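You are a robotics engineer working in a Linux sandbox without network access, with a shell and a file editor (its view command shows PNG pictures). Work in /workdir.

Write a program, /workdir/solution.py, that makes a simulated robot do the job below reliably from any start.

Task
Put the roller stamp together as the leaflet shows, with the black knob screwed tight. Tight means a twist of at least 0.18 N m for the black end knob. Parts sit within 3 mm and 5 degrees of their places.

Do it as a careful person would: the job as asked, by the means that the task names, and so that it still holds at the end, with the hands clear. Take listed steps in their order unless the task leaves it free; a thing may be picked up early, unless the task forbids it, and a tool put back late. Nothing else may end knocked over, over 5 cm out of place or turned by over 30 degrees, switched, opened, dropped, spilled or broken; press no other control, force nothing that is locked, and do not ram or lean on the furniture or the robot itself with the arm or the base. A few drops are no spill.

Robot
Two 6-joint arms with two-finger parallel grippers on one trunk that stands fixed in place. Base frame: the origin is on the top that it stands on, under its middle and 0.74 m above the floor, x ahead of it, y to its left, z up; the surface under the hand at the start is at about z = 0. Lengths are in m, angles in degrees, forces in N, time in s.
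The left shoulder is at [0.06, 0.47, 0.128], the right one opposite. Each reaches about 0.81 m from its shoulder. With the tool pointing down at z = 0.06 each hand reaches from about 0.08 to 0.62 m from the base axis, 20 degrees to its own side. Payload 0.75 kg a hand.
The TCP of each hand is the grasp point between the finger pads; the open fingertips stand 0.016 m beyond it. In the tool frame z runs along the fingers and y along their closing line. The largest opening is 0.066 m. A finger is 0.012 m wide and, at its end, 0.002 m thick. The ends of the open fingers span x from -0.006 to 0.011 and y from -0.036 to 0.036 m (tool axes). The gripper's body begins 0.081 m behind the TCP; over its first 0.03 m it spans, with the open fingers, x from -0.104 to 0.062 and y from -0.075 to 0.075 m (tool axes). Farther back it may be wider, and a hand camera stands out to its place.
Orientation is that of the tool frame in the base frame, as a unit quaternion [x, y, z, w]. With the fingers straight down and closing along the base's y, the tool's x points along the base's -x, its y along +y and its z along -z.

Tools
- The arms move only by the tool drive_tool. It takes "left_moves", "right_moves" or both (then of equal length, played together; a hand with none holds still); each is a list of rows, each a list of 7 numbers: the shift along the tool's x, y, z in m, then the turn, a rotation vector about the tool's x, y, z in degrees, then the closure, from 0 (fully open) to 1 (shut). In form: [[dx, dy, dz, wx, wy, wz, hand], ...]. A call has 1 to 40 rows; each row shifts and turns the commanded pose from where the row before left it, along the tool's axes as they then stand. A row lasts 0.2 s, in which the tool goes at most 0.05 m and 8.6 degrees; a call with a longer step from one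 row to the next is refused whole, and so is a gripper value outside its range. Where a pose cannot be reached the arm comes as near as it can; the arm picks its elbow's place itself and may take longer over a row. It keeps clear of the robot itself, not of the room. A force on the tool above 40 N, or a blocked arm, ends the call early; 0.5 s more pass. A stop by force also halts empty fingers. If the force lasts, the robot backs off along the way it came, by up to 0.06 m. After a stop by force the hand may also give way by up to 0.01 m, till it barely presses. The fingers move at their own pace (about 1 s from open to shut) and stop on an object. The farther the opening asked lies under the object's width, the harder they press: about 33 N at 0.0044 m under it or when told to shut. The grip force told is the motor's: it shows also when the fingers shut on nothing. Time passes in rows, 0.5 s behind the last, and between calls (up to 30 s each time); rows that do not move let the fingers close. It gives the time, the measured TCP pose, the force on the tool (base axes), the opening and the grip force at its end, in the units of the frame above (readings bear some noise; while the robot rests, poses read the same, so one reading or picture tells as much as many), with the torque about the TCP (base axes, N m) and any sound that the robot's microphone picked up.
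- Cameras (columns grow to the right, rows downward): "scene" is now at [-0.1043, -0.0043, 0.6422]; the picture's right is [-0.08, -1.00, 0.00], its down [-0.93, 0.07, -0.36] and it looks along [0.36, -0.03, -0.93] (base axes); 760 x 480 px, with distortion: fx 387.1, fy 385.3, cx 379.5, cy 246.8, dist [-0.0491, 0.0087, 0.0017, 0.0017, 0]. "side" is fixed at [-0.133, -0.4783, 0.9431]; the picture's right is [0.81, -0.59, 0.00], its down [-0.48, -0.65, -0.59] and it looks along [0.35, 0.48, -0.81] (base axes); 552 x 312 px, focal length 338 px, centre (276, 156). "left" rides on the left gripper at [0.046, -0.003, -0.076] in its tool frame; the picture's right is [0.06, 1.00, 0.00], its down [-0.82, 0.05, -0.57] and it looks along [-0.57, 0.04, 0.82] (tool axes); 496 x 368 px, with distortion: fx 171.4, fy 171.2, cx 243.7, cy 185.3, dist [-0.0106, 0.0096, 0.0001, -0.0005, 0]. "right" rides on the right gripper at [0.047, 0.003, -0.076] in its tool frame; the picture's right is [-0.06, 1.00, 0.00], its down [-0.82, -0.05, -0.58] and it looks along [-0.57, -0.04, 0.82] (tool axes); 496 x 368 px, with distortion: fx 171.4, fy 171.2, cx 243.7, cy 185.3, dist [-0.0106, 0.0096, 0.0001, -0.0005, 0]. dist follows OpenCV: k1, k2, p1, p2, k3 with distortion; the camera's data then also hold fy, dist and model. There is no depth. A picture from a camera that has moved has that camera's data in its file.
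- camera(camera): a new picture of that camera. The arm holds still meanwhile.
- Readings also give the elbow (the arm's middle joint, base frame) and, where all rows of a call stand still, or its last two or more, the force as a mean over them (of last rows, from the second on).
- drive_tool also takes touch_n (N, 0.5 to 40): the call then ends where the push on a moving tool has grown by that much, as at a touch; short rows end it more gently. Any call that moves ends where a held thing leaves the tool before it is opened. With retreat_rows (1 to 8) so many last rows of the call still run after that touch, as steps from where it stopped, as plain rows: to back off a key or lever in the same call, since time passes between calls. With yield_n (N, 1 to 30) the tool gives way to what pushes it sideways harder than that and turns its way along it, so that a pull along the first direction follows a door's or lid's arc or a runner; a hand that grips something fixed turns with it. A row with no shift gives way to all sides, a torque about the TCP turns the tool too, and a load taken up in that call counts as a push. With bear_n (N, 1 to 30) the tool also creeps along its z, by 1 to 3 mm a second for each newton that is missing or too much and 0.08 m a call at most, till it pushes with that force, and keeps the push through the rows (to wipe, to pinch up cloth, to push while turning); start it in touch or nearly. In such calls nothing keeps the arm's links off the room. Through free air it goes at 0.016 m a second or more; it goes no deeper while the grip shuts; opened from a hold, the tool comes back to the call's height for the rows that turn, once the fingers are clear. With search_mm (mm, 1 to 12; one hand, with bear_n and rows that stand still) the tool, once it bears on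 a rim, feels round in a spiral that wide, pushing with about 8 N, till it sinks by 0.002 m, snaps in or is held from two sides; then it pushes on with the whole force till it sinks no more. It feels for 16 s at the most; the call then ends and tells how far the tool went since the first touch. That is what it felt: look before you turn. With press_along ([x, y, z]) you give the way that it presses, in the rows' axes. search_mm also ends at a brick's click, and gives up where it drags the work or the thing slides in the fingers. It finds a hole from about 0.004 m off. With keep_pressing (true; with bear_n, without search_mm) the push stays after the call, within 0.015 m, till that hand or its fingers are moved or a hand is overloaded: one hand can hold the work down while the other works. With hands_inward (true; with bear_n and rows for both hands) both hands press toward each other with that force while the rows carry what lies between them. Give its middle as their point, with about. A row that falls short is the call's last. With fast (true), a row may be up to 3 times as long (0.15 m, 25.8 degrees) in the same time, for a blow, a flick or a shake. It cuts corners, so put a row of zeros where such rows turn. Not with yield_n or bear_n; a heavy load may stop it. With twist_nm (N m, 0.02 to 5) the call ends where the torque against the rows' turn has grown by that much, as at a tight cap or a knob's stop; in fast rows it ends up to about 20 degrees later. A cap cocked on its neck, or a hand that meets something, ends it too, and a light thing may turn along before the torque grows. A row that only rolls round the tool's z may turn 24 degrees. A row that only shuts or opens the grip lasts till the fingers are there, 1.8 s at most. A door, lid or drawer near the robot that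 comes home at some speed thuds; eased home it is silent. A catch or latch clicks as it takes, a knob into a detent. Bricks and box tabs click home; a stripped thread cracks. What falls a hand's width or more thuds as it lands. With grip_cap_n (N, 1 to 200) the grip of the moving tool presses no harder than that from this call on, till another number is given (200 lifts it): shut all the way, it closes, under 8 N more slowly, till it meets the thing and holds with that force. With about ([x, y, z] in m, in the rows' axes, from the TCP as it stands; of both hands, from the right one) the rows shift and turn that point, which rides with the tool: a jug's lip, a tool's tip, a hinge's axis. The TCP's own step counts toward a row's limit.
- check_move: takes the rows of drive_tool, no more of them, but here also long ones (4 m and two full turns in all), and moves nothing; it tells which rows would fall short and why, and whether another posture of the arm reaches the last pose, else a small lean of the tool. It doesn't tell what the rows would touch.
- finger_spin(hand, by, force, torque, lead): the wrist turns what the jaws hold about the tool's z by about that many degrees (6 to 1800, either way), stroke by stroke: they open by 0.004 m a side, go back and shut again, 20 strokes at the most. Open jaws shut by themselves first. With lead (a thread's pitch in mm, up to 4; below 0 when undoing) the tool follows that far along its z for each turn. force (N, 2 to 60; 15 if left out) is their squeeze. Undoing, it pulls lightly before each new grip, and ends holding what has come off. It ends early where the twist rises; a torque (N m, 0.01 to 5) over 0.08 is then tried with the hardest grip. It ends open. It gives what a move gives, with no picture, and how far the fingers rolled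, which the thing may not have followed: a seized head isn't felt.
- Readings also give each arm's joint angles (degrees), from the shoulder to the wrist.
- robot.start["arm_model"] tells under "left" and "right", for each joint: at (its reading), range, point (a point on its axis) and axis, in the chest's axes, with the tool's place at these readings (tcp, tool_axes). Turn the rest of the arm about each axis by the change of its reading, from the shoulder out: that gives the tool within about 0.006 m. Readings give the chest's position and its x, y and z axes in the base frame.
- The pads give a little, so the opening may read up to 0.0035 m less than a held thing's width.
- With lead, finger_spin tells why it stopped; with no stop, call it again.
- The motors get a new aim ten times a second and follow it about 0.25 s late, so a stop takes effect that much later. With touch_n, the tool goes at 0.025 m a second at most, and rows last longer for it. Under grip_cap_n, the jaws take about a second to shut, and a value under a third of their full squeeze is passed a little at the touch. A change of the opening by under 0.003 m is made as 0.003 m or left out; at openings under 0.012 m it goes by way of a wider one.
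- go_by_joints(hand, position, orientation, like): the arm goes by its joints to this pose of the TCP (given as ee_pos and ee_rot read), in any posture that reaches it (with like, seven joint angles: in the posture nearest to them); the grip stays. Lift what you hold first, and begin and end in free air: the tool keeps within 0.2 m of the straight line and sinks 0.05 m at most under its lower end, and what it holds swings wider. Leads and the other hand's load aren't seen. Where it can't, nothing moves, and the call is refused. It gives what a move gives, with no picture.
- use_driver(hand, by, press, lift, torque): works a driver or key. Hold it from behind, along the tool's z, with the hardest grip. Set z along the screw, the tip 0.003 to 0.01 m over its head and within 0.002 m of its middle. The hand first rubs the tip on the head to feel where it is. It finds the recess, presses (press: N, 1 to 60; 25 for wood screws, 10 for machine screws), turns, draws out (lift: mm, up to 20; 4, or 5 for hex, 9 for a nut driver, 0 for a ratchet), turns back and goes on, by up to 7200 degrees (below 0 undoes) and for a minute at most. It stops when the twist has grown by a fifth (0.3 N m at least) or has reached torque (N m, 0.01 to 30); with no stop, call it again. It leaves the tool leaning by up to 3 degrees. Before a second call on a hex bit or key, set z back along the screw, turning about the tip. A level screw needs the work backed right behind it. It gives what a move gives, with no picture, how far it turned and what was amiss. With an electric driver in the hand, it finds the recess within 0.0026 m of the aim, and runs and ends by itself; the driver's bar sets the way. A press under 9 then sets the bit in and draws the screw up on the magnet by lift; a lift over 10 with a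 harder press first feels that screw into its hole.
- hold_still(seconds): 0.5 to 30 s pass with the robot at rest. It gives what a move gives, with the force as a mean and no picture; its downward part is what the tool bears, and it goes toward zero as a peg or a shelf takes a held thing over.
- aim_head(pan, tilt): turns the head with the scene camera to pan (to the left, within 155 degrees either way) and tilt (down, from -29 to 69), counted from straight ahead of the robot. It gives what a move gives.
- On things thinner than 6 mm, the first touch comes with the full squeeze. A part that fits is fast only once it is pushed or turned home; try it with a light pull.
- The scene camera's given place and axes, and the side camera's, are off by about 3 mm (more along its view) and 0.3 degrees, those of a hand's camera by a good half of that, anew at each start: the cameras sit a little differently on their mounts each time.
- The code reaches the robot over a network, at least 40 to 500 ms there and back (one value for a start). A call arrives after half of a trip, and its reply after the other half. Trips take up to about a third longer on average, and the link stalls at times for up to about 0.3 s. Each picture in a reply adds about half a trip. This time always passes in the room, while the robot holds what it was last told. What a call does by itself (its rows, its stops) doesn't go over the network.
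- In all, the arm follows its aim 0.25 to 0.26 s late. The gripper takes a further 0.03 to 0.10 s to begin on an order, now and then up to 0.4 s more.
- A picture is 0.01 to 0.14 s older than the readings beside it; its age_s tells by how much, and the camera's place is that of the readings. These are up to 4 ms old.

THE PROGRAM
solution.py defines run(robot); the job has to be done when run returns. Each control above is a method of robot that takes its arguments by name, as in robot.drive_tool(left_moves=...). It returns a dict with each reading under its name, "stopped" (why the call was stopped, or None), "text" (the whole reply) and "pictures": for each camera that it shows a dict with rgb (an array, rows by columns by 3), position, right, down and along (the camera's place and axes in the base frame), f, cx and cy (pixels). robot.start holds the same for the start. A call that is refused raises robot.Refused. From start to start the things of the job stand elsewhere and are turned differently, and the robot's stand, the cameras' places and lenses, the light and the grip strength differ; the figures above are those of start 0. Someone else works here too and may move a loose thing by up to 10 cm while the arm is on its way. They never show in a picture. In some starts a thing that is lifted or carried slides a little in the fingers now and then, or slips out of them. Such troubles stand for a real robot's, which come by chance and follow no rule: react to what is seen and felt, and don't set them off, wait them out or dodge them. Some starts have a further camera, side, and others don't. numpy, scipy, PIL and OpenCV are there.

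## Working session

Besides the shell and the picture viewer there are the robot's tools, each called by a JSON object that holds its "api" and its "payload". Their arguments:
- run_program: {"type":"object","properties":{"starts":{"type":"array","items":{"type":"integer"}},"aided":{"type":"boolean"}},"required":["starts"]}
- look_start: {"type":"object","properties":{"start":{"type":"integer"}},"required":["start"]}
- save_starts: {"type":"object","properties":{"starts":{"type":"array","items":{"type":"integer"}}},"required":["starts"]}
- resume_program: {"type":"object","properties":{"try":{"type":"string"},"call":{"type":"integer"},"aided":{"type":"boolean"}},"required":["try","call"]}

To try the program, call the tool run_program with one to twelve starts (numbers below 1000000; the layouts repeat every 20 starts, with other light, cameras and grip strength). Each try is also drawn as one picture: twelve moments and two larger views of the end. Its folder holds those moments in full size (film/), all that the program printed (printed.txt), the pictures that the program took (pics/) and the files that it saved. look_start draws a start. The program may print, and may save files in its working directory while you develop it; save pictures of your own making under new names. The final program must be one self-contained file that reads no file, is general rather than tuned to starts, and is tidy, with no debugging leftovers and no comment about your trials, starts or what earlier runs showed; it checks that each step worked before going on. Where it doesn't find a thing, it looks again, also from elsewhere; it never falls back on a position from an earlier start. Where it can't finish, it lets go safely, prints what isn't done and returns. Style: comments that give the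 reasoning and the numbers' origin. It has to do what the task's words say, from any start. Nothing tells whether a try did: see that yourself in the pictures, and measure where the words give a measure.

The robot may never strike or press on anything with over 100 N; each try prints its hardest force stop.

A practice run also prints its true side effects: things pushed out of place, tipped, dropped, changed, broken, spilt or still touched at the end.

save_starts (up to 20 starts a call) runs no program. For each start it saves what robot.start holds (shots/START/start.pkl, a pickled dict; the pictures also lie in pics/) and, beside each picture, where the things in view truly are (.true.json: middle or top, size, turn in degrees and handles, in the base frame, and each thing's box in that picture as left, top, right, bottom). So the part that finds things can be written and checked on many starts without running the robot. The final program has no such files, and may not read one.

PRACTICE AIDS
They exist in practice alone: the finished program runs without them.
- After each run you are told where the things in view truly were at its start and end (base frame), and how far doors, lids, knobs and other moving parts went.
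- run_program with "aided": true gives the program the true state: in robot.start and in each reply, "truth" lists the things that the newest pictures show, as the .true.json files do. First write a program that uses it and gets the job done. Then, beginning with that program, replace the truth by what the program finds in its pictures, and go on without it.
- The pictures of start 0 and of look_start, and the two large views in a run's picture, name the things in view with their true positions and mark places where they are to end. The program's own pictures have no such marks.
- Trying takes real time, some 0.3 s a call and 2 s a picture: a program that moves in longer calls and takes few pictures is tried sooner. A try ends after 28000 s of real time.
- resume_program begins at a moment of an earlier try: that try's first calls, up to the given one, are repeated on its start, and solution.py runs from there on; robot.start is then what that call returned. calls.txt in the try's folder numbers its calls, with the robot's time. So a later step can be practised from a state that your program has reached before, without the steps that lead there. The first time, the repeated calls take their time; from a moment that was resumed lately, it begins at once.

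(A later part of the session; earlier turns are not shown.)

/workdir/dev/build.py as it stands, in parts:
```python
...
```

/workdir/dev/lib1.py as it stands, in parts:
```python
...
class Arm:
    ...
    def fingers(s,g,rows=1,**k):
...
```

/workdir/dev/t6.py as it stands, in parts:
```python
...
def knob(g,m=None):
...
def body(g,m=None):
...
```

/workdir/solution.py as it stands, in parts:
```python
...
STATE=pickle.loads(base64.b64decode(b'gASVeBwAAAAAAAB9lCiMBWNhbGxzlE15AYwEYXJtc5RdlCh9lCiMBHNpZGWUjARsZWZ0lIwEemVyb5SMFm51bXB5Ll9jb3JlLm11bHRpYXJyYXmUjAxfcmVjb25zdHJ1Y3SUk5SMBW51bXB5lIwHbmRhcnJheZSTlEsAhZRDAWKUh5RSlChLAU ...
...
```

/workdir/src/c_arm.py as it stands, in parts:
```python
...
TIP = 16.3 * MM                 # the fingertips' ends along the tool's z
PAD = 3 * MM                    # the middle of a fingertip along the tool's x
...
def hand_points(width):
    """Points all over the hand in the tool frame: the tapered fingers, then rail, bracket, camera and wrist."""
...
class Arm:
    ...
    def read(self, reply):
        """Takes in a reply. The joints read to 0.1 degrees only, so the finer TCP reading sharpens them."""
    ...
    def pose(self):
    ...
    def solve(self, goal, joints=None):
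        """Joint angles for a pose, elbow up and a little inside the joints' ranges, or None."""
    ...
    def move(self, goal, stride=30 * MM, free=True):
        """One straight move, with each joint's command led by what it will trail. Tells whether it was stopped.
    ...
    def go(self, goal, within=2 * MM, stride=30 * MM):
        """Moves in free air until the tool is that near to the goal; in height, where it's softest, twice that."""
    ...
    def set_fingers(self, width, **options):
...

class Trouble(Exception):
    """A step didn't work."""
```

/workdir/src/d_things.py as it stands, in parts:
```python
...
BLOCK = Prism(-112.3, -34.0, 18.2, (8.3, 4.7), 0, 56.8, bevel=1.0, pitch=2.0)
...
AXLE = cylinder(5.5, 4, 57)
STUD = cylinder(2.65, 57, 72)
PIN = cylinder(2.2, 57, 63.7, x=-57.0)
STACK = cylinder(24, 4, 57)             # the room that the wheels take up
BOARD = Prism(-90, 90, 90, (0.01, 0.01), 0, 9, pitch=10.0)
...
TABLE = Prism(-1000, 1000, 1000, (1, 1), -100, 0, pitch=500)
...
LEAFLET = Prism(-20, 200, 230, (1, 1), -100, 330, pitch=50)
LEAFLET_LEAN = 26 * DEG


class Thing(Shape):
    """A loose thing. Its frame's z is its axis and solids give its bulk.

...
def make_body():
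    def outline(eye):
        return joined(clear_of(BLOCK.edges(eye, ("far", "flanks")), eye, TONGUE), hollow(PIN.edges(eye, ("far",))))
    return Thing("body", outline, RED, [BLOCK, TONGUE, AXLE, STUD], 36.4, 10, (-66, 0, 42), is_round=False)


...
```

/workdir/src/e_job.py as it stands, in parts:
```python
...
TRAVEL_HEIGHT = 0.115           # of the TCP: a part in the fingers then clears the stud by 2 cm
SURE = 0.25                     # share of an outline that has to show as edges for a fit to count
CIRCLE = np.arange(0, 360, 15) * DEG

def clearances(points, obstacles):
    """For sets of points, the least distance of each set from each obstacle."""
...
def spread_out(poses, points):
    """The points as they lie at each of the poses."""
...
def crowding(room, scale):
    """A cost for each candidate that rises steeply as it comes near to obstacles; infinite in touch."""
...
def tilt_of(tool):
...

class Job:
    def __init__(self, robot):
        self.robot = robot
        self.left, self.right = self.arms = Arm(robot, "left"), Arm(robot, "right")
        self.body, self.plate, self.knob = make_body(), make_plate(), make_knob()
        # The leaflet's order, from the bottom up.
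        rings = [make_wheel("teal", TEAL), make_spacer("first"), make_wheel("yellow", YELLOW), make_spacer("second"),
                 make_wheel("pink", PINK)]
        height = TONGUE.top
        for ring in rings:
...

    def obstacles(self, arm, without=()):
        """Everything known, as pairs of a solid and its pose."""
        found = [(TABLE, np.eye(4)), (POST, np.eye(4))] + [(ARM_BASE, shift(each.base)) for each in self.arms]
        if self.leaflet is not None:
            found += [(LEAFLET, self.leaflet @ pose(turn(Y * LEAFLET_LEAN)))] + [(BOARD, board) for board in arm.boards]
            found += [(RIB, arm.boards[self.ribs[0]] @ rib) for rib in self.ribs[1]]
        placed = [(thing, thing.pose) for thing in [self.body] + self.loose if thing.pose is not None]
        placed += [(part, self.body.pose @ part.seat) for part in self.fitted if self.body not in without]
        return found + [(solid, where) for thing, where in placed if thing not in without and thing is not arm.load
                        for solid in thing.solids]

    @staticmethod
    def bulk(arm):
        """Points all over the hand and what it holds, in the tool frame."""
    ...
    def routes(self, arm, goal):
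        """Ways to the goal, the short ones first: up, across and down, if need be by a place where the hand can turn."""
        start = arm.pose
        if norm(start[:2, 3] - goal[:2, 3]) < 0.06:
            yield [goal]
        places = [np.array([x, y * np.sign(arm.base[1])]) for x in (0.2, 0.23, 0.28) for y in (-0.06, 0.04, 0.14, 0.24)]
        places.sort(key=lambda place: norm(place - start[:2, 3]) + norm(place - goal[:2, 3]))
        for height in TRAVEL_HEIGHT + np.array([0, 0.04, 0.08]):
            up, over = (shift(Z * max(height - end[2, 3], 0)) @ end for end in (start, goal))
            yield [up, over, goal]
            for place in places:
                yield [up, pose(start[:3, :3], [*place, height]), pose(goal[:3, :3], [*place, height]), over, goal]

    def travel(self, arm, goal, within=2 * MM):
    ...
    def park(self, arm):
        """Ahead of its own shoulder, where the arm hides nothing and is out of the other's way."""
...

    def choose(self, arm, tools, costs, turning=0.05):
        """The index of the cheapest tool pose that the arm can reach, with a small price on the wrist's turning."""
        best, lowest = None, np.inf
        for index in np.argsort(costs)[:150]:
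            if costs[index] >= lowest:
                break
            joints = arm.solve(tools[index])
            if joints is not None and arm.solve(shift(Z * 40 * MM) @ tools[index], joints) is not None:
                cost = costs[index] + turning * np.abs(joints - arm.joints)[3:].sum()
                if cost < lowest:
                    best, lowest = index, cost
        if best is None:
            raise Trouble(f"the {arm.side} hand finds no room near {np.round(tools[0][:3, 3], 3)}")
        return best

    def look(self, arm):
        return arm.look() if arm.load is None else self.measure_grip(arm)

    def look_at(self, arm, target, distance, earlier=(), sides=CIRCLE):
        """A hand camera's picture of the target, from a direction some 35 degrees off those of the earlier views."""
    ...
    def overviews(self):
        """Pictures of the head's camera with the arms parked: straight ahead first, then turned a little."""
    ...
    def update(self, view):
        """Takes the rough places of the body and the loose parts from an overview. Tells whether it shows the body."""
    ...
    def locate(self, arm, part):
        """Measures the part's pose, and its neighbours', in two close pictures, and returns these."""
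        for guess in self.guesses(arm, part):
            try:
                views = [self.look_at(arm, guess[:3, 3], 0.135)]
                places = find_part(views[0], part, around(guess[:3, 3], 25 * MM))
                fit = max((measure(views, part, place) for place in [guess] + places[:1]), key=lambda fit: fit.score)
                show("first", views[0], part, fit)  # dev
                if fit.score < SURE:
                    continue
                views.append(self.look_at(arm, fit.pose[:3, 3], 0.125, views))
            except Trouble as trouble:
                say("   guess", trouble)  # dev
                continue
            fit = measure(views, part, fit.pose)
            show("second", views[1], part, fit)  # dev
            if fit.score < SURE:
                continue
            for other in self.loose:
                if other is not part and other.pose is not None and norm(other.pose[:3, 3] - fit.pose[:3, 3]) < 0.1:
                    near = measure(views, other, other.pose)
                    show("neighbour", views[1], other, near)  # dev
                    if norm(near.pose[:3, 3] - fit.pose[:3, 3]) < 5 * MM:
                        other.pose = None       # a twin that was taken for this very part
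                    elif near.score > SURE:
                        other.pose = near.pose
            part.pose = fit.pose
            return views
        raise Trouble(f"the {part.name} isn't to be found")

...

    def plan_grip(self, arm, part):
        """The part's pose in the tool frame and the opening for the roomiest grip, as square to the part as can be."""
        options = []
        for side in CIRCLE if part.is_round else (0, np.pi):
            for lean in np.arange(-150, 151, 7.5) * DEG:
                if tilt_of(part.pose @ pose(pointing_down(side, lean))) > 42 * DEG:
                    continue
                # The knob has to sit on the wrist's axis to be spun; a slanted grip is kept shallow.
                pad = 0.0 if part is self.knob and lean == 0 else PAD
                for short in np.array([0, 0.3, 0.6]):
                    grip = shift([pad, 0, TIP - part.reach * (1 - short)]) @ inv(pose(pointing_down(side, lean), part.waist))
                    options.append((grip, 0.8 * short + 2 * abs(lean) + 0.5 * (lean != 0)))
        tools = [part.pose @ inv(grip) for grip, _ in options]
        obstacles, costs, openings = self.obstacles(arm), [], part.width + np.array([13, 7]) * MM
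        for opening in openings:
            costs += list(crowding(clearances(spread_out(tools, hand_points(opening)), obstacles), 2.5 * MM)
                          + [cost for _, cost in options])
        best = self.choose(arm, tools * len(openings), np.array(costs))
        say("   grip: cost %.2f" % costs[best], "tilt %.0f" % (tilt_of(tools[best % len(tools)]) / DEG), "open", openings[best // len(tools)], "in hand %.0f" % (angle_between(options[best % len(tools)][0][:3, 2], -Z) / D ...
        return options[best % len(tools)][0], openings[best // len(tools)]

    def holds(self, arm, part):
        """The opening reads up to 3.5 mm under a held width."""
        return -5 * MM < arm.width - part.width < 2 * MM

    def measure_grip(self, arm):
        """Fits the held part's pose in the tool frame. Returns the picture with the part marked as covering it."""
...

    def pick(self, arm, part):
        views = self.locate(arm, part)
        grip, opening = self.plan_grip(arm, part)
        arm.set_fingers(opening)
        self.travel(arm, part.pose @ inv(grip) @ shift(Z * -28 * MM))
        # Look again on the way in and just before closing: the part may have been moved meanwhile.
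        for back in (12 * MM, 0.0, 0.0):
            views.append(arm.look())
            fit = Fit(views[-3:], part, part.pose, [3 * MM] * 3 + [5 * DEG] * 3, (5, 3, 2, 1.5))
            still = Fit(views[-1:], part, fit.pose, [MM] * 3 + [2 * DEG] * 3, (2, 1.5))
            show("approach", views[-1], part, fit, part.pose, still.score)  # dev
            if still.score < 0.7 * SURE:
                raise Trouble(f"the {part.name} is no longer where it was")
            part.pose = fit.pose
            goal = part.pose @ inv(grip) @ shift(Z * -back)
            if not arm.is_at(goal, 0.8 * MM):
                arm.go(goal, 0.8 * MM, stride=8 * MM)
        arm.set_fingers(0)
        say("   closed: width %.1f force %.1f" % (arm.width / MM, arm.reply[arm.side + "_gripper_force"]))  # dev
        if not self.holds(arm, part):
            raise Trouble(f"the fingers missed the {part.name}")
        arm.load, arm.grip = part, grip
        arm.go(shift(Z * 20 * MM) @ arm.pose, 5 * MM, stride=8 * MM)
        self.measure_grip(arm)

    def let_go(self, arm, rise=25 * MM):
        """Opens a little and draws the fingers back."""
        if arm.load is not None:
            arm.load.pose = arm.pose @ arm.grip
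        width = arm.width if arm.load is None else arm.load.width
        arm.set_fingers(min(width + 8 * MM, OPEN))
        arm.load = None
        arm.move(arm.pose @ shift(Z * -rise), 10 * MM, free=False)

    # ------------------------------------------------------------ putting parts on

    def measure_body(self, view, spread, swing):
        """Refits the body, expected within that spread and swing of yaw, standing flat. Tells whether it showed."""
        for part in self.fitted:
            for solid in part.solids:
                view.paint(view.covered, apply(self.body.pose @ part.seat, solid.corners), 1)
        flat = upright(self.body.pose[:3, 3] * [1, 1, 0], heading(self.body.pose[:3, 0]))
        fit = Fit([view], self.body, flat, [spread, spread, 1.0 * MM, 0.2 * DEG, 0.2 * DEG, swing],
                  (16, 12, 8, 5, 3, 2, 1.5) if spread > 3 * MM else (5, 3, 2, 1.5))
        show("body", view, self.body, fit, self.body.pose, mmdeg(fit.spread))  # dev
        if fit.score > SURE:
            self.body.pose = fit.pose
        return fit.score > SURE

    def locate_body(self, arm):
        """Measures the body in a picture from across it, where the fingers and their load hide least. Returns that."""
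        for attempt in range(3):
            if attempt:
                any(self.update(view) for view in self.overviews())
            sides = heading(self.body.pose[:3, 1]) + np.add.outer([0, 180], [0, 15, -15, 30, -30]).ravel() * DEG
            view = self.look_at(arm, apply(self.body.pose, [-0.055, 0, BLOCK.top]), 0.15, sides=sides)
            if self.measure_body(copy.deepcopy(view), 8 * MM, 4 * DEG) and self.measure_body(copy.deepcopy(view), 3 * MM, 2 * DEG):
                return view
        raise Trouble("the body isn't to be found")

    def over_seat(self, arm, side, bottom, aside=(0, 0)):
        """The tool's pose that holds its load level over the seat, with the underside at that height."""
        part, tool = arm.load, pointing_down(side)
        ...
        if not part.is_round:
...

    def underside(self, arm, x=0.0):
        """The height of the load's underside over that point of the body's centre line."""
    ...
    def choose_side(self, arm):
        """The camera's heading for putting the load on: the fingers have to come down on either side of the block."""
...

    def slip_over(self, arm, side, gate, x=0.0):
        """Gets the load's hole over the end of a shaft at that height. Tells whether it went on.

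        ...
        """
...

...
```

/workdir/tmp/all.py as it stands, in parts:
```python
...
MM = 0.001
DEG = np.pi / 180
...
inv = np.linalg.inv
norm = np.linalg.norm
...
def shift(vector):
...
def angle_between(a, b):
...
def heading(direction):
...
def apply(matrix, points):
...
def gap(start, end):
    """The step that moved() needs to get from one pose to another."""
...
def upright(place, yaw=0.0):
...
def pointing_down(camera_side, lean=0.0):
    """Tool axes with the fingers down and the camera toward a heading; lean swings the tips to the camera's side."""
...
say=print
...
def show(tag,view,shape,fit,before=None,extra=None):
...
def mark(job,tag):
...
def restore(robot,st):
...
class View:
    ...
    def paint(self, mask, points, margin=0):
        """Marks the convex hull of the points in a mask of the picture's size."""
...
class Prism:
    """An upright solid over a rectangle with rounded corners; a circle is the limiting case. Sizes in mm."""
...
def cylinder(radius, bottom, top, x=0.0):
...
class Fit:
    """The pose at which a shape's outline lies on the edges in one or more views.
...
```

View /workdir/tmp/a.png

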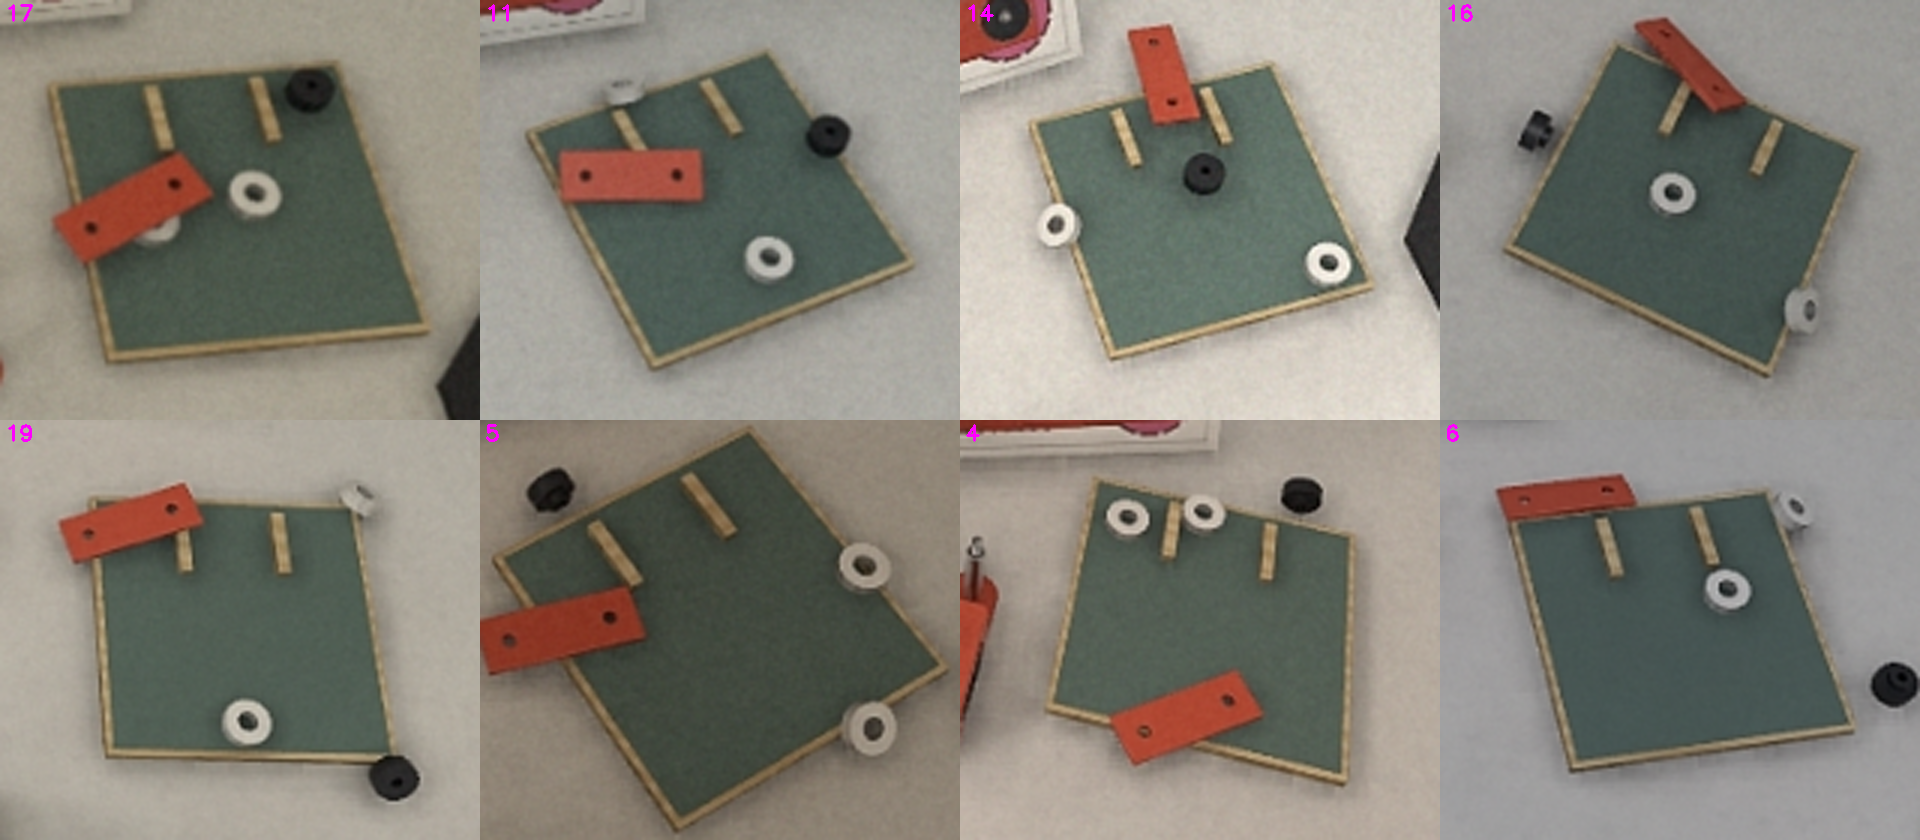

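```bash
cd /workdir && cp -r src tmp/src_016 && python - <<'E'
import re
p='src/d_things.py';s=open(p).read()
s=s.replace('''LEAFLET_LEAN = 26 * DEG
''','''LEAFLET_LEAN = 26 * DEG
# The other hand, in its tool frame: fingers, rail, camera with bracket, and wrist.
HAND = [Prism(-20, 20, 45, (1, 1), -81, 16, pitch=50), Prism(-22, 22, 75, (1, 1), -111, -81, pitch=50),
        Prism(-120, 62, 38, (1, 1), -125, -72, pitch=50), cylinder(57, -300, -111)]
''')
s=s.replace('''36.4, 10, (-66, 0, 42), is_round=False)''','''36.4, 10, (-62, 0, 44), is_round=False)''')
s=s.replace('''STUD = cylinder(2.65, 57, 72)''','''STUD = cylinder(3, 57, 72)''')
open(p,'w').write(s)

p='src/c_arm.py';s=open(p).read()
s=s.replace('''class Trouble(Exception):
    """A step didn't work."""
''','''class Trouble(Exception):
    """A step didn't work."""


class Blocked(Trouble):
    """A part can't be seen or got at, perhaps because another one is in the way."""
''')
open(p,'w').write(s)

p='src/e_job.py';s=open(p).read()
s=s.replace('''        placed = [(thing, thing.pose) for thing in [self.body] + self.loose if thing.pose is not None]
''','''        found += [(solid, self.other(arm).pose) for solid in HAND]
        without = (*without, arm.load)
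        placed = [(thing, thing.pose) for thing in [self.body] + self.loose if thing.pose is not None]
''')
s=s.replace('''        return found + [(solid, where) for thing, where in placed if thing not in without and thing is not arm.load
                        for solid in thing.solids]
''','''        return found + [(solid, where) for thing, where in placed if thing not in without for solid in thing.solids]
''')
s=s.replace('''    def obstacles(self, arm, without=()):''','''    def other(self, arm):
        return self.arms[1 - self.arms.index(arm)]

    def obstacles(self, arm, without=()):''')
s=s.replace('''        for height in TRAVEL_HEIGHT + np.array([0, 0.04, 0.08]):
''','''        # The body stays low if it can, so that it would land on its foot if it slipped.
        for height in (start[2, 3] if arm.load is self.body else TRAVEL_HEIGHT) + np.array([0, 0.02, 0.05, 0.08]):
''')
a=s.index('    def choose(self');b=s.index('    def look(self, arm):')
s=s[:a]+'''    def choose(self, arm, tools, costs, turning=0.05, onward=None):
        """The index of the cheapest tool pose that the arm can reach, with a small price on the wrist's turning.

        onward may give for each pose a second one that the arm has to get to from there.
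        """
        best, lowest = None, np.inf
        for index in np.argsort(costs)[:150]:
            if costs[index] >= lowest:
                break
            stations = [arm.joints] + [arm.solve(each[index]) for each in (tools, onward or tools)]
            if all(joints is not None for joints in stations) and arm.solve(shift(Z * 40 * MM) @ tools[index], stations[1]) is not None:
                cost = costs[index] + turning * np.abs(np.diff(stations, axis=0))[:, 3:].sum()
                if cost < lowest:
                    best, lowest = index, cost
        if best is None:
            raise Blocked(f"the {arm.side} hand finds no room near {np.round(tools[0][:3, 3], 3)}")
        return best

'''+s[b:]
s=s.replace('''raise Trouble(f"the {part.name} isn't to be found")''','''raise Blocked(f"the {part.name} isn't to be found")''')
a=s.index('    def plan_grip(self');b=s.index('    def holds(self')
s=s[:a]+'''    def plan_grip(self, arm, part, destination):
        """The part's pose in the tool frame and the opening for the roomiest grip, as square to the part as can be."""
        options = []
        for side in CIRCLE if part.is_round else (0, np.pi):
            for lean in np.arange(-150, 151, 7.5) * DEG:
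                if tilt_of(part.pose @ pose(pointing_down(side, lean))) > STEEPEST:
                    continue
                for short in np.array([0, 0.3, 0.6]):
                    grip = shift([PAD, 0, TIP - part.reach * (1 - short)]) @ inv(pose(pointing_down(side, lean), part.waist))
                    options.append((grip, 0.8 * short + 2 * abs(lean) + 0.5 * (lean != 0)))
        tools = [part.pose @ inv(grip) for grip, _ in options]
        onward = None if destination is None else [destination @ inv(grip) for grip, _ in options] * 2
        obstacles, costs, openings = self.obstacles(arm), [], part.width + np.array([13, 7]) * MM
        for opening in openings:
            costs += list(crowding(clearances(spread_out(tools, hand_points(opening)), obstacles), 2.5 * MM)
                          + [cost for _, cost in options])
        best = self.choose(arm, tools * 2, np.array(costs), onward=onward)
        say("   grip: cost %.2f" % costs[best], "tilt %.0f" % (tilt_of(tools[best % len(tools)]) / DEG), "open", openings[best // len(tools)], "in hand %.0f" % (angle_between(options[best % len(tools)][0][:3, 2], -Z) / DEG))  # dev
        return options[best % len(tools)][0], openings[best // len(tools)]

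'''+s[b:]
s=s.replace('''    def pick(self, arm, part):
        views = self.locate(arm, part)
        grip, opening = self.plan_grip(arm, part)
''','''    def pick(self, arm, part, destination=None):
        views = [self.locate_body(arm)] if part is self.body else self.locate(arm, part)
        grip, opening = self.plan_grip(arm, part, destination)
''')
s=s.replace('''arm.go(shift(Z * 20 * MM) @ arm.pose, 5 * MM, stride=8 * MM)''','''arm.go(shift(Z * 25 * MM) @ arm.pose, 5 * MM, stride=8 * MM)''')
s=s.replace('''    # ------------------------------------------------------------ putting parts on
''','''    def set_down(self, arm, where):
        """Lowers the load to that pose, and 2 mm more so that it's sure to rest there, and lets go."""
        self.travel(arm, shift(Z * 25 * MM) @ where @ inv(arm.grip), 5 * MM)
        self.measure_grip(arm)
        tool = pose(arm.pose[:3, :3], where[:3, 3] - arm.pose[:3, :3] @ arm.grip[:3, 3])
        tool[2, 3] += apply(where, arm.load.corners)[:, 2].min() - apply(tool @ arm.grip, arm.load.corners)[:, 2].min()
        arm.go(shift(Z * 5 * MM) @ tool, 2 * MM, 8 * MM)
        arm.move(shift(Z * -2 * MM) @ tool, 3 * MM, free=False)
        self.let_go(arm)

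    def lay_down(self, arm):
        """Lays the load on a free patch of felt: upright if the hand can lean that far, else on its side."""
        part, board = arm.load, arm.boards[self.arms.index(arm)]
        slant = np.arctan2(arm.grip[0, 2], -arm.grip[2, 2])
        rest = np.sign(slant) * 90 * DEG if abs(slant) > STEEPEST + 20 * DEG else 0.0
        options = []
        for miss in np.array([0, 7, -7, 14, -14, 21, -21]) * DEG:
            for side in CIRCLE[::2] if abs(rest + miss - slant) <= STEEPEST else ():
                turned = pose(pointing_down(side, rest + miss - slant) @ arm.grip[:3, :3])
                height = BOARD.top - apply(turned, part.corners)[:, 2].min()
                options += [(shift(apply(board, [x, y, 0]) + Z * height) @ turned, 4 * abs(miss))
                            for x in np.linspace(-0.05, 0.05, 5) for y in np.linspace(-0.05, 0.05, 5)]
        places = [place for place, _ in options]
        tools, obstacles = [place @ inv(arm.grip) for place in places], self.obstacles(arm)
        costs = crowding(clearances(spread_out(tools, hand_points(part.width + 8 * MM)), obstacles), 2.5 * MM)
        # The next grip needs room all round, and a part that hangs over the board's edge would tip.
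        beside = [each for each in obstacles if each[0] not in (TABLE, BOARD)]
        costs += crowding(clearances(spread_out(places, part.corners[::5]), beside) - 4 * MM, 12 * MM)
        costs += [cost + 10 * norm(place[:2, 3] - board[:2, 3]) * (1 if part.is_round else 2) for place, cost in options]
        self.set_down(arm, places[self.choose(arm, tools, costs)])

    # ------------------------------------------------------------ the workplace

    def body_is_handy(self):
        """Both hands have to reach the axle, with room round it, and the left one the block from behind."""
        x, y, _ = self.body.pose[:3, 3]
        return 0.17 < x < 0.25 and -0.08 < y < 0.04 and angle_between(self.body.pose[:3, 0], -Y) < 28 * DEG

    def bring_body(self):
        """Stands the body in the clear between the boards, with its block to the left."""
        places = [upright((x, y, 0), yaw * DEG) for x in (0.19, 0.21, 0.23) for y in np.linspace(-0.06, 0.02, 5)
                  for yaw in (-90, -102, -78)]
        obstacles = [each for each in self.obstacles(self.left, [self.body]) if each[0] is not TABLE]
        costs = crowding(clearances(spread_out(places, np.vstack([BLOCK.corners, STACK.corners])[::4]), obstacles), 12 * MM)
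        costs += [norm(gap(place, upright((0.21, -0.02, 0), -90 * DEG)) * [3, 3, 0, 0, 0, 0.5]) for place in places]
        place = places[np.argmin(costs)]
        arm = self.left if apply(self.body.pose, self.body.waist)[1] > 0 else self.right
        self.park(self.other(arm))
        self.pick(arm, self.body, place)
        self.set_down(arm, place)
        self.locate_body(arm)

    # ------------------------------------------------------------ putting parts on
''')
s=s.replace('''CIRCLE = np.arange''','''STEEPEST = 50 * DEG             # lean of the hand at which its camera comes down to the height of its fingertips
CIRCLE = np.arange''')
a=s.index('    def locate_body(self');b=s.index('    def over_seat(self')
s=s[:a]+'''    def shows_body(self, view):
        """Measures the body, which may be a centimetre from where it was thought to be."""
        return self.measure_body(view, 8 * MM, 4 * DEG) and self.measure_body(view, 3 * MM, 2 * DEG)

    def locate_body(self, arm):
        """Measures the body in a picture from across it, where the fingers hide least. Returns that."""
        for attempt in range(3):
            if attempt:
                any(self.update(view) for view in self.overviews())
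            sides = heading(self.body.pose[:3, 1]) + np.add.outer([0, 180], [0, 15, -15, 30, -30]).ravel() * DEG
            view = self.look_at(arm, apply(self.body.pose, [-0.055, 0, BLOCK.top]), 0.15, sides=sides)
            if self.shows_body(view):
                return view
        raise Trouble("the body isn't to be found")

'''+s[b:]
s=s.replace('''        for part in self.fitted:
            for solid in part.solids:
                view.paint(view.covered, apply(self.body.pose @ part.seat, solid.corners), 1)
        flat =''','''        view = copy.deepcopy(view)
        for part in self.fitted:
            for solid in part.solids:
                view.paint(view.covered, apply(self.body.pose @ part.seat, solid.corners), 1)
        flat =''')
a=s.index('    def slip_over(self')
s=s[:a]+'''    def take_aim(self, arm, side):
        """Measures the body with the hand already turned as for putting on, so that its errors are much the same.

        The camera sees the whole block when its middle is 33 mm ahead of the fingers and 40 mm beside the load.
        """
        for attempt in range(3):
            if attempt:
                any(self.update(view) for view in self.overviews())
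            tool = self.over_seat(arm, side, STUD.top + 10 * MM)
            ahead, beside, _ = (tool[:3, :3] * [[1], [1], [0]]).T
            middle = apply(self.body.pose, BLOCK.middle) * [1, 1, 0] + Z * tool[2, 3]
            tools = [pose(tool[:3, :3], middle - 33 * MM * ahead + way * 40 * MM * beside) for way in (1, -1)]
            costs = crowding(clearances(spread_out(tools, self.bulk(arm)), self.obstacles(arm)), 20 * MM)
            self.travel(arm, tools[self.choose(arm, tools, costs)], 4 * MM)
            if self.shows_body(self.look(arm)):
                return
        raise Trouble("the body isn't to be found")

    def slip_over(self, arm, side, gate, x):
        """Gets the load's hole over the end of a shaft at that height. Tells whether it went on.

        Each move lands about as far off as the hole has play, so the hand pecks: 6 mm past a blocked
        end press with some 8 N, which neither drags the body nor turns the part much in the fingers.
        """
        for attempt in range(6):
            aside = 0.7 * MM * (attempt > 1) * np.array([np.cos(2.4 * attempt), np.sin(2.4 * attempt)])
            arm.go(self.over_seat(arm, side, gate + 3.5 * MM, aside), 1.5 * MM, 5 * MM)
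            view = self.look(arm)
            # Only the rings leave enough of the block in sight to check on it from here.
            if arm.load not in (self.plate, self.knob) and not self.measure_body(view, 0.7 * MM, 0.3 * DEG):
                return False
            arm.go(self.over_seat(arm, side, gate + 3 * MM, aside), 0.6 * MM, 5 * MM)
            say("   peck", attempt, "gate", gate / MM, "aside", aside / MM, "from", self.rel(arm), end=" ")  # dev
            arm.move(self.over_seat(arm, side, gate - 6 * MM, aside), 2 * MM, free=False)
            say("to", self.rel(arm), arm.reply[arm.side + "_ft_force"])  # dev
            if self.underside(arm, x) < gate - 2 * MM:
                # It may have given way in the fingers instead.
                self.look(arm)
                say("   seen", self.rel(arm), self.underside(arm, x) / MM)  # dev
                if self.underside(arm, x) < gate - 2.3 * MM:
                    return True
            arm.move(self.over_seat(arm, side, gate + 3 * MM), 3 * MM, free=False)
        return False

    def rel(self, arm):  # dev
        held = inv(self.body.pose) @ arm.pose @ arm.grip  # dev
        return np.r_[(held[:3, 3] - arm.load.seat[:3, 3] * [1, 1, 0]) / MM - Z * arm.load.half_height / MM, held[:2, 2] / DEG].round(1)  # dev

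    def lower(self, arm):
        """Takes the load over the shafts' ends, the highest first. Returns the camera's heading."""
        part = arm.load
        for _ in range(3):
            if slant_of(arm.grip) > 25 * DEG:
                break
            side = self.choose_side(arm)
            self.take_aim(arm, side)
            self.travel(arm, self.over_seat(arm, side, STUD.top + 10 * MM), 3 * MM)
            if all(self.slip_over(arm, side, gate, x) for gate, x in part.gates):
                return side
            arm.move(shift(Z * (STUD.top + 12 * MM - self.underside(arm))) @ arm.pose, 5 * MM, free=False)
        raise Trouble(f"the {part.name} doesn't go on")

    def put_on(self, arm):
        """Takes a ring or the plate down to its seat. The knob stays where its thread takes hold."""
        part = arm.load
        side = self.lower(arm)
        floor = part.seat[2, 3] - part.half_height
        for _ in range(0 if part is self.knob else 4):
            arm.move(self.over_seat(arm, side, floor - 0.5 * MM), 4 * MM, free=False)
            say("   down", self.rel(arm), arm.reply[arm.side + "_ft_force"])  # dev
            if self.underside(arm) < floor + 2.5 * MM:
                break
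        self.let_go(arm, STUD.top - floor + 10 * MM)

    def lift_of(self, part, view):
        """How far above its seat the picture shows a part that is on the axle; None if it isn't there."""
        seat = self.body.pose @ part.seat
        fit = max((Fit([view], part, seat, [MM, MM, 4 * MM, 3 * DEG, 3 * DEG, 3 * DEG], (5, 3, 2, 1.5), shift(Z * lift) @ seat)
                   for lift in (0, 6 * MM)), key=lambda fit: fit.score)
        show("seated", view, part, fit, seat)  # dev
        off = gap(seat, fit.pose)
        return off[2] if fit.score > 0.8 * SURE and norm(off[:2]) < 3 * MM and norm(off[3:]) < 5 * DEG else None

    def check_on(self, arm, part):
        """Counts the part as fitted if the hand's camera shows it so, from where it is or else from across the body."""
        self.loose.remove(part)
        self.fitted.append(part)
        allowed = 9 * MM if part is self.knob else 2.5 * MM
        try:
            for attempt in range(2):
                view = self.locate_body(arm) if attempt else arm.look()
                lift = self.lift_of(part, view) if attempt or self.measure_body(view, 2 * MM, DEG) else None
                if lift is not None and lift < allowed:
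                    return
            raise Trouble(f"the {part.name} isn't in its place")
        except Trouble:
            self.loose.insert(0, self.fitted.pop())
            raise

    # ------------------------------------------------------------ screwing the knob down

    def steady_body(self, arm):
        """Grips the block's rear end, leaning back out of the other hand's way. The stamp would turn with the knob."""
        grip = pose(pointing_down(0, 45 * DEG), [-95 * MM, 0, 42 * MM]) @ shift([-PAD, 0, -TIP])
        arm.set_fingers(self.body.width + 20 * MM)
        self.travel(arm, self.body.pose @ grip @ shift(Z * -40 * MM), 3 * MM)
        if not self.shows_body(arm.look()):
            raise Trouble("the body is no longer where it was")
        for back in (15 * MM, 0.0):
            arm.go(self.body.pose @ grip @ shift(Z * -back), MM, 8 * MM)
            self.measure_body(arm.look(), 2 * MM, DEG)
        arm.go(self.body.pose @ grip, MM, 8 * MM)
        arm.set_fingers(0)
        if not self.holds(arm, self.body):
            raise Trouble("the fingers missed the block")
'''
s=s.replace('''class Job:
''','''def slant_of(grip):
    """How far a held part's axis is from the fingers' direction."""
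    return angle_between(grip[:3, 2], -Z)


class Job:
''')
open(p,'w').write(s)
E
cat > dev/r7.py <<'E'
KEEP=True
def run(robot):
    job=restore(robot,STATE)
    job.bring_body();mark(job,'brought')
    arm=job.right;job.park(job.left)
    job.pick(arm,job.knob);mark(job,'put knob')
    job.put_on(arm);job.check_on(arm,job.knob);mark(job,'engaged')
    job.steady_body(job.left);mark(job,'steady')
    job.left.look();job.right.look()
E
python dev/build.py dev dev/r7.py "015_start1:pick knob"
```

```text
resume 015_start1 call 355
```

{"api": "resume_program", "payload": {"try": "015_start1", "call": 355, "aided": true}}

```text
start 1: the program ran to its end; ended at 686 s after 83 calls; force stops 0; side effects: rs body is still touched; picture: runs/019_start1/film.png
truly, at the start (base frame, m): roller stamp body middle [0.187, 0.054, 0.036], turned -142.0 degrees; teal dot wheel middle [0.203, 0.326, 0.014], turned -66.0 degrees; white spacer middle [0.274, -0.16, 0.01], turned 66.0 degrees; yellow star wheel middle [0.337, 0.296, 0.015], turned 105.0 degrees; white spacer middle [0.297, -0.254, 0.013], turned -113.0 degrees; pink heart wheel middle [0.217, 0.189, 0.015], turned -140.0 degrees; side plate middle [0.201, -0.217, 0.012], turned 59.0 degrees; black end knob middle [0.181, -0.332, 0.017], turned -66.0 degrees; spacer board middle [0.254, -0.256, 0.009], turned -94.0 degrees; roller stamp leaflet middle [0.519, -0.103, 0.133], turned -90.0 degrees; wheel board middle [0.262, 0.225, 0.005], turned -95.0 degrees
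truly, at the end (base frame, m): roller stamp body middle [0.207, 0.021, 0.036], turned -91.0 degrees; teal dot wheel middle [0.206, -0.026, 0.01], turned -55.0 degrees; white spacer middle [0.206, -0.027, 0.04], turned -84.0 degrees; yellow star wheel middle [0.206, -0.027, 0.03], turned 54.0 degrees; pink heart wheel middle [0.206, -0.027, 0.05], turned 33.0 degrees; side plate middle [0.207, 0.002, 0.059], turned 89.0 degrees; black end knob middle [0.206, -0.027, 0.076], turned -165.0 degrees; wheel board middle [0.262, 0.225, 0.005], turned -95.0 degrees; spacer board middle [0.254, -0.256, 0.009], turned -94.0 degrees; roller stamp leaflet middle [0.519, -0.103, 0.133], turned -90.0 degrees
0.8  -0.63] | 0.41
  [13] approach knob score 0.40 n 258 at [ 181.68 -330.83   18.99] tilt 1.7 | err [0.68 1.17 1.99] true tilt 0 | moved [-0.46 -0.32  0.47 -1.91  0.69 -0.31] | 0.36
   closed: width 24.0 force 23.8
  [14] held  score 0.30 n 86 at [ 3.22 -0.09 12.08] tilt 179.9 | moved [ 0.22 -0.09  0.38 -0.1  -0.04  0.02]
#### mark put knob call 403 time 639.8
  [15] held  score 0.31 n 86 at [ 2.86 -0.16 12.8 ] tilt 179.5 | moved [-0.36 -0.07  0.72  0.34  0.45  0.02]
  [16] body body score 0.44 n 69 at [211.26 -26.58  -0.08] tilt 0.0 | err [ 5.08 -1.59 -0.08] true tilt 0 yaw err 0.3 | moved [ 0.38 -4.24 -0.33 -0.02  0.02 -0.57] | [0.98 0.22 0.81 0.19 0.2  0.62]
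  [17] body body score 0.45 n 72 at [211.37 -26.58  -0.08] tilt 0.0 | err [ 5.19 -1.59 -0.08] true tilt 0 yaw err 0.4 | moved [ 0.11 -0.   -0.01 -0.    0.    0.06] | [0.88 0.22 0.8  0.19 0.2  0.55]
  [18] held  score 0.35 n 86 at [ 2.71 -0.08 13.11] tilt 179.9 | moved [-0.15  0.08  0.31 -0.37 -0.41  0.01]
   peck 0 gate 72.0 aside [0. 0.] from [-0.   0.3 74.4 -0.1 -0.1] to [-0.8 -1.  68.4  0.3  0.2] [0.1, 1.3, 2.9]
  [19] held  score 0.36 n 86 at [ 2.8  -0.04 13.07] tilt 178.2 | moved [ 0.09  0.04 -0.03 -0.27  1.77  0.04]
   seen [-1.  -0.7 68.2  2.2 -0.1] 68.2058720230076
  [20] body body score 0.46 n 30 at [211.02 -26.34   0.07] tilt 0.0 | err [ 4.84 -0.35  0.07] true tilt 0 yaw err 0.8 | moved [-0.35  0.24  0.15  0.01 -0.02  0.4 ] | [0.62 0.85 0.93 0.2  0.2  0.59]
  [21] seated knob score 0.39 n 86 at [210.39 -26.54  74.46] tilt 1.0 | err [ 3.39  0.46 -1.54] true tilt 0 | moved [-0.62 -0.2   4.39  0.57 -0.84  0.01]
#### mark engaged call 421 time 663.7
  [22] body body score 0.48 n 130 at [209.81 -20.74   0.02] tilt 0.1 | err [3.63 5.26 0.02] true tilt 0 yaw err 0.1 | moved [-1.21  5.6  -0.05 -0.01 -0.05 -0.66] | [0.61 0.55 0.75 0.2  0.19 0.36]
  [23] body body score 0.46 n 132 at [209.44 -20.69  -0.02] tilt 0.1 | err [ 3.26  5.31 -0.02] true tilt 0 yaw err -0.1 | moved [-0.37  0.05 -0.05  0.    0.   -0.22] | [0.62 0.55 0.81 0.2  0.18 0.36]
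  [24] body body score 0.34 n 132 at [209.46 -21.21   0.01] tilt 0.0 | err [3.28 4.78 0.01] true tilt 0 yaw err 0.2 | moved [ 0.01 -0.52  0.03  0.    0.02  0.31] | [0.59 0.42 0.74 0.19 0.19 0.35]
  [25] body body score 0.30 n 133 at [209.64 -21.84   0.09] tilt 0.0 | err [3.46 4.15 0.09] true tilt 0 yaw err 0.4 | moved [ 0.18 -0.63  0.08 -0.    0.01  0.17] | [0.55 0.36 0.62 0.19 0.19 0.35]
#### mark steady call 436 time 684.5
#### mark end call 438 time 684.5
```

```bash
cd /workdir && head -22 runs/019_start1/printed.txt | cut -c1-220; python dev/mont.py $(ls runs/019_start1/pics/*.png | tail -8) -c 4 -s 0.9
```

```text
  [0] body body score 0.57 n 72 at [155.84  22.68   0.28] tilt 0.0 | err [3.85 1.89 0.28] true tilt 0 yaw err 1.8 | moved [ 0.72  2.37  0.16  0.01 -0.    1.49] | [1.25 1.13 0.93 0.19 0.19 0.94]
  [1] body body score 0.57 n 72 at [155.9   22.63   0.25] tilt 0.0 | err [3.91 1.85 0.25] true tilt 0 yaw err 1.8 | moved [ 0.06 -0.05 -0.03  0.    0.    0.04] | [1.06 0.95 0.91 0.18 0.19 0.79]
   grip: cost 0.09 tilt 0 open 0.0494 in hand 0
  [2] approach body score 0.56 n 210 at [155.8   24.02  -1.56] tilt 1.6 | err [ 3.8   3.23 -1.56] true tilt 0 yaw err 1.2 | moved [-0.1   1.38 -1.81  1.   -1.27 -0.59] | 0.56
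  [3] approach body score 0.55 n 316 at [156.07  24.62  -2.27] tilt 2.3 | err [ 4.08  3.83 -2.27] true tilt 0 yaw err 1.2 | moved [ 0.27  0.6  -0.72  0.47 -0.47 -0.07] | 0.55
  [4] approach body score 0.54 n 318 at [156.64  24.69  -2.89] tilt 2.8 | err [ 4.65  3.9  -2.89] true tilt 0 yaw err 1.1 | moved [ 0.57  0.08 -0.62  0.1  -0.54 -0.05] | 0.49
   closed: width 36.2 force 24.4
  [5] held  score 0.45 n 116 at [-58.59   0.01  50.48] tilt 180.0 | moved [ 0.41  0.01  0.18  0.01  0.01 -0.14]
  [6] held  score 0.43 n 116 at [-57.98   0.04  50.96] tilt 179.5 | moved [0.61 0.02 0.47 0.   0.51 0.  ]
  [7] body body score 0.54 n 72 at [210.83 -22.34   0.25] tilt 0.0 | err [4.65 2.66 0.25] true tilt 0 yaw err 0.9 | moved [ 0.52 -1.16 -0.23 -0.47  0.12  0.25] | [1.51 0.34 0.9  0.2  0.19 0.87]
  [8] body body score 0.54 n 72 at [210.88 -22.34   0.25] tilt 0.0 | err [4.7  2.66 0.25] true tilt 0 yaw err 0.9 | moved [ 0.04 -0.    0.   -0.   -0.    0.03] | [1.3  0.33 0.89 0.2  0.19 0.75]
#### mark brought call 378 time 606.6
   find knob [(0.76, [186.0, -331.0])]
  [9] first knob score 0.30 n 86 at [ 182.64 -330.47   17.27] tilt 2.5 | err [1.64 1.53 0.27] true tilt 0
  [10] second knob score 0.31 n 160 at [ 182.25 -330.26   18.33] tilt 5.6 | err [1.25 1.74 1.33] true tilt 0
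   grip: cost 0.16 tilt 6 open 0.0388 in hand 0
  [11] approach knob score 0.32 n 258 at [ 182.4  -330.26   18.32] tilt 4.8 | err [1.4  1.74 1.32] true tilt 0 | moved [ 0.16 -0.01 -0.01 -0.73  0.59 -0.03] | 0.38
  [12] approach knob score 0.36 n 258 at [ 182.15 -330.52   18.52] tilt 2.6 | err [1.15 1.48 1.52] true tilt 0 | moved [-0.25 -0.25  0.2  -2.39  0.8  -0.63] | 0.41
  [13] approach knob score 0.40 n 258 at [ 181.68 -330.83   18.99] tilt 1.7 | err [0.68 1.17 1.99] true tilt 0 | moved [-0.46 -0.32  0.47 -1.91  0.69 -0.31] | 0.36
   closed: width 24.0 force 23.8
  [14] held  score 0.30 n 86 at [ 3.22 -0.09 12.08] tilt 179.9 | moved [ 0.22 -0.09  0.38 -0.1  -0.04  0.02]
#### mark put knob call 403 time 639.8
```

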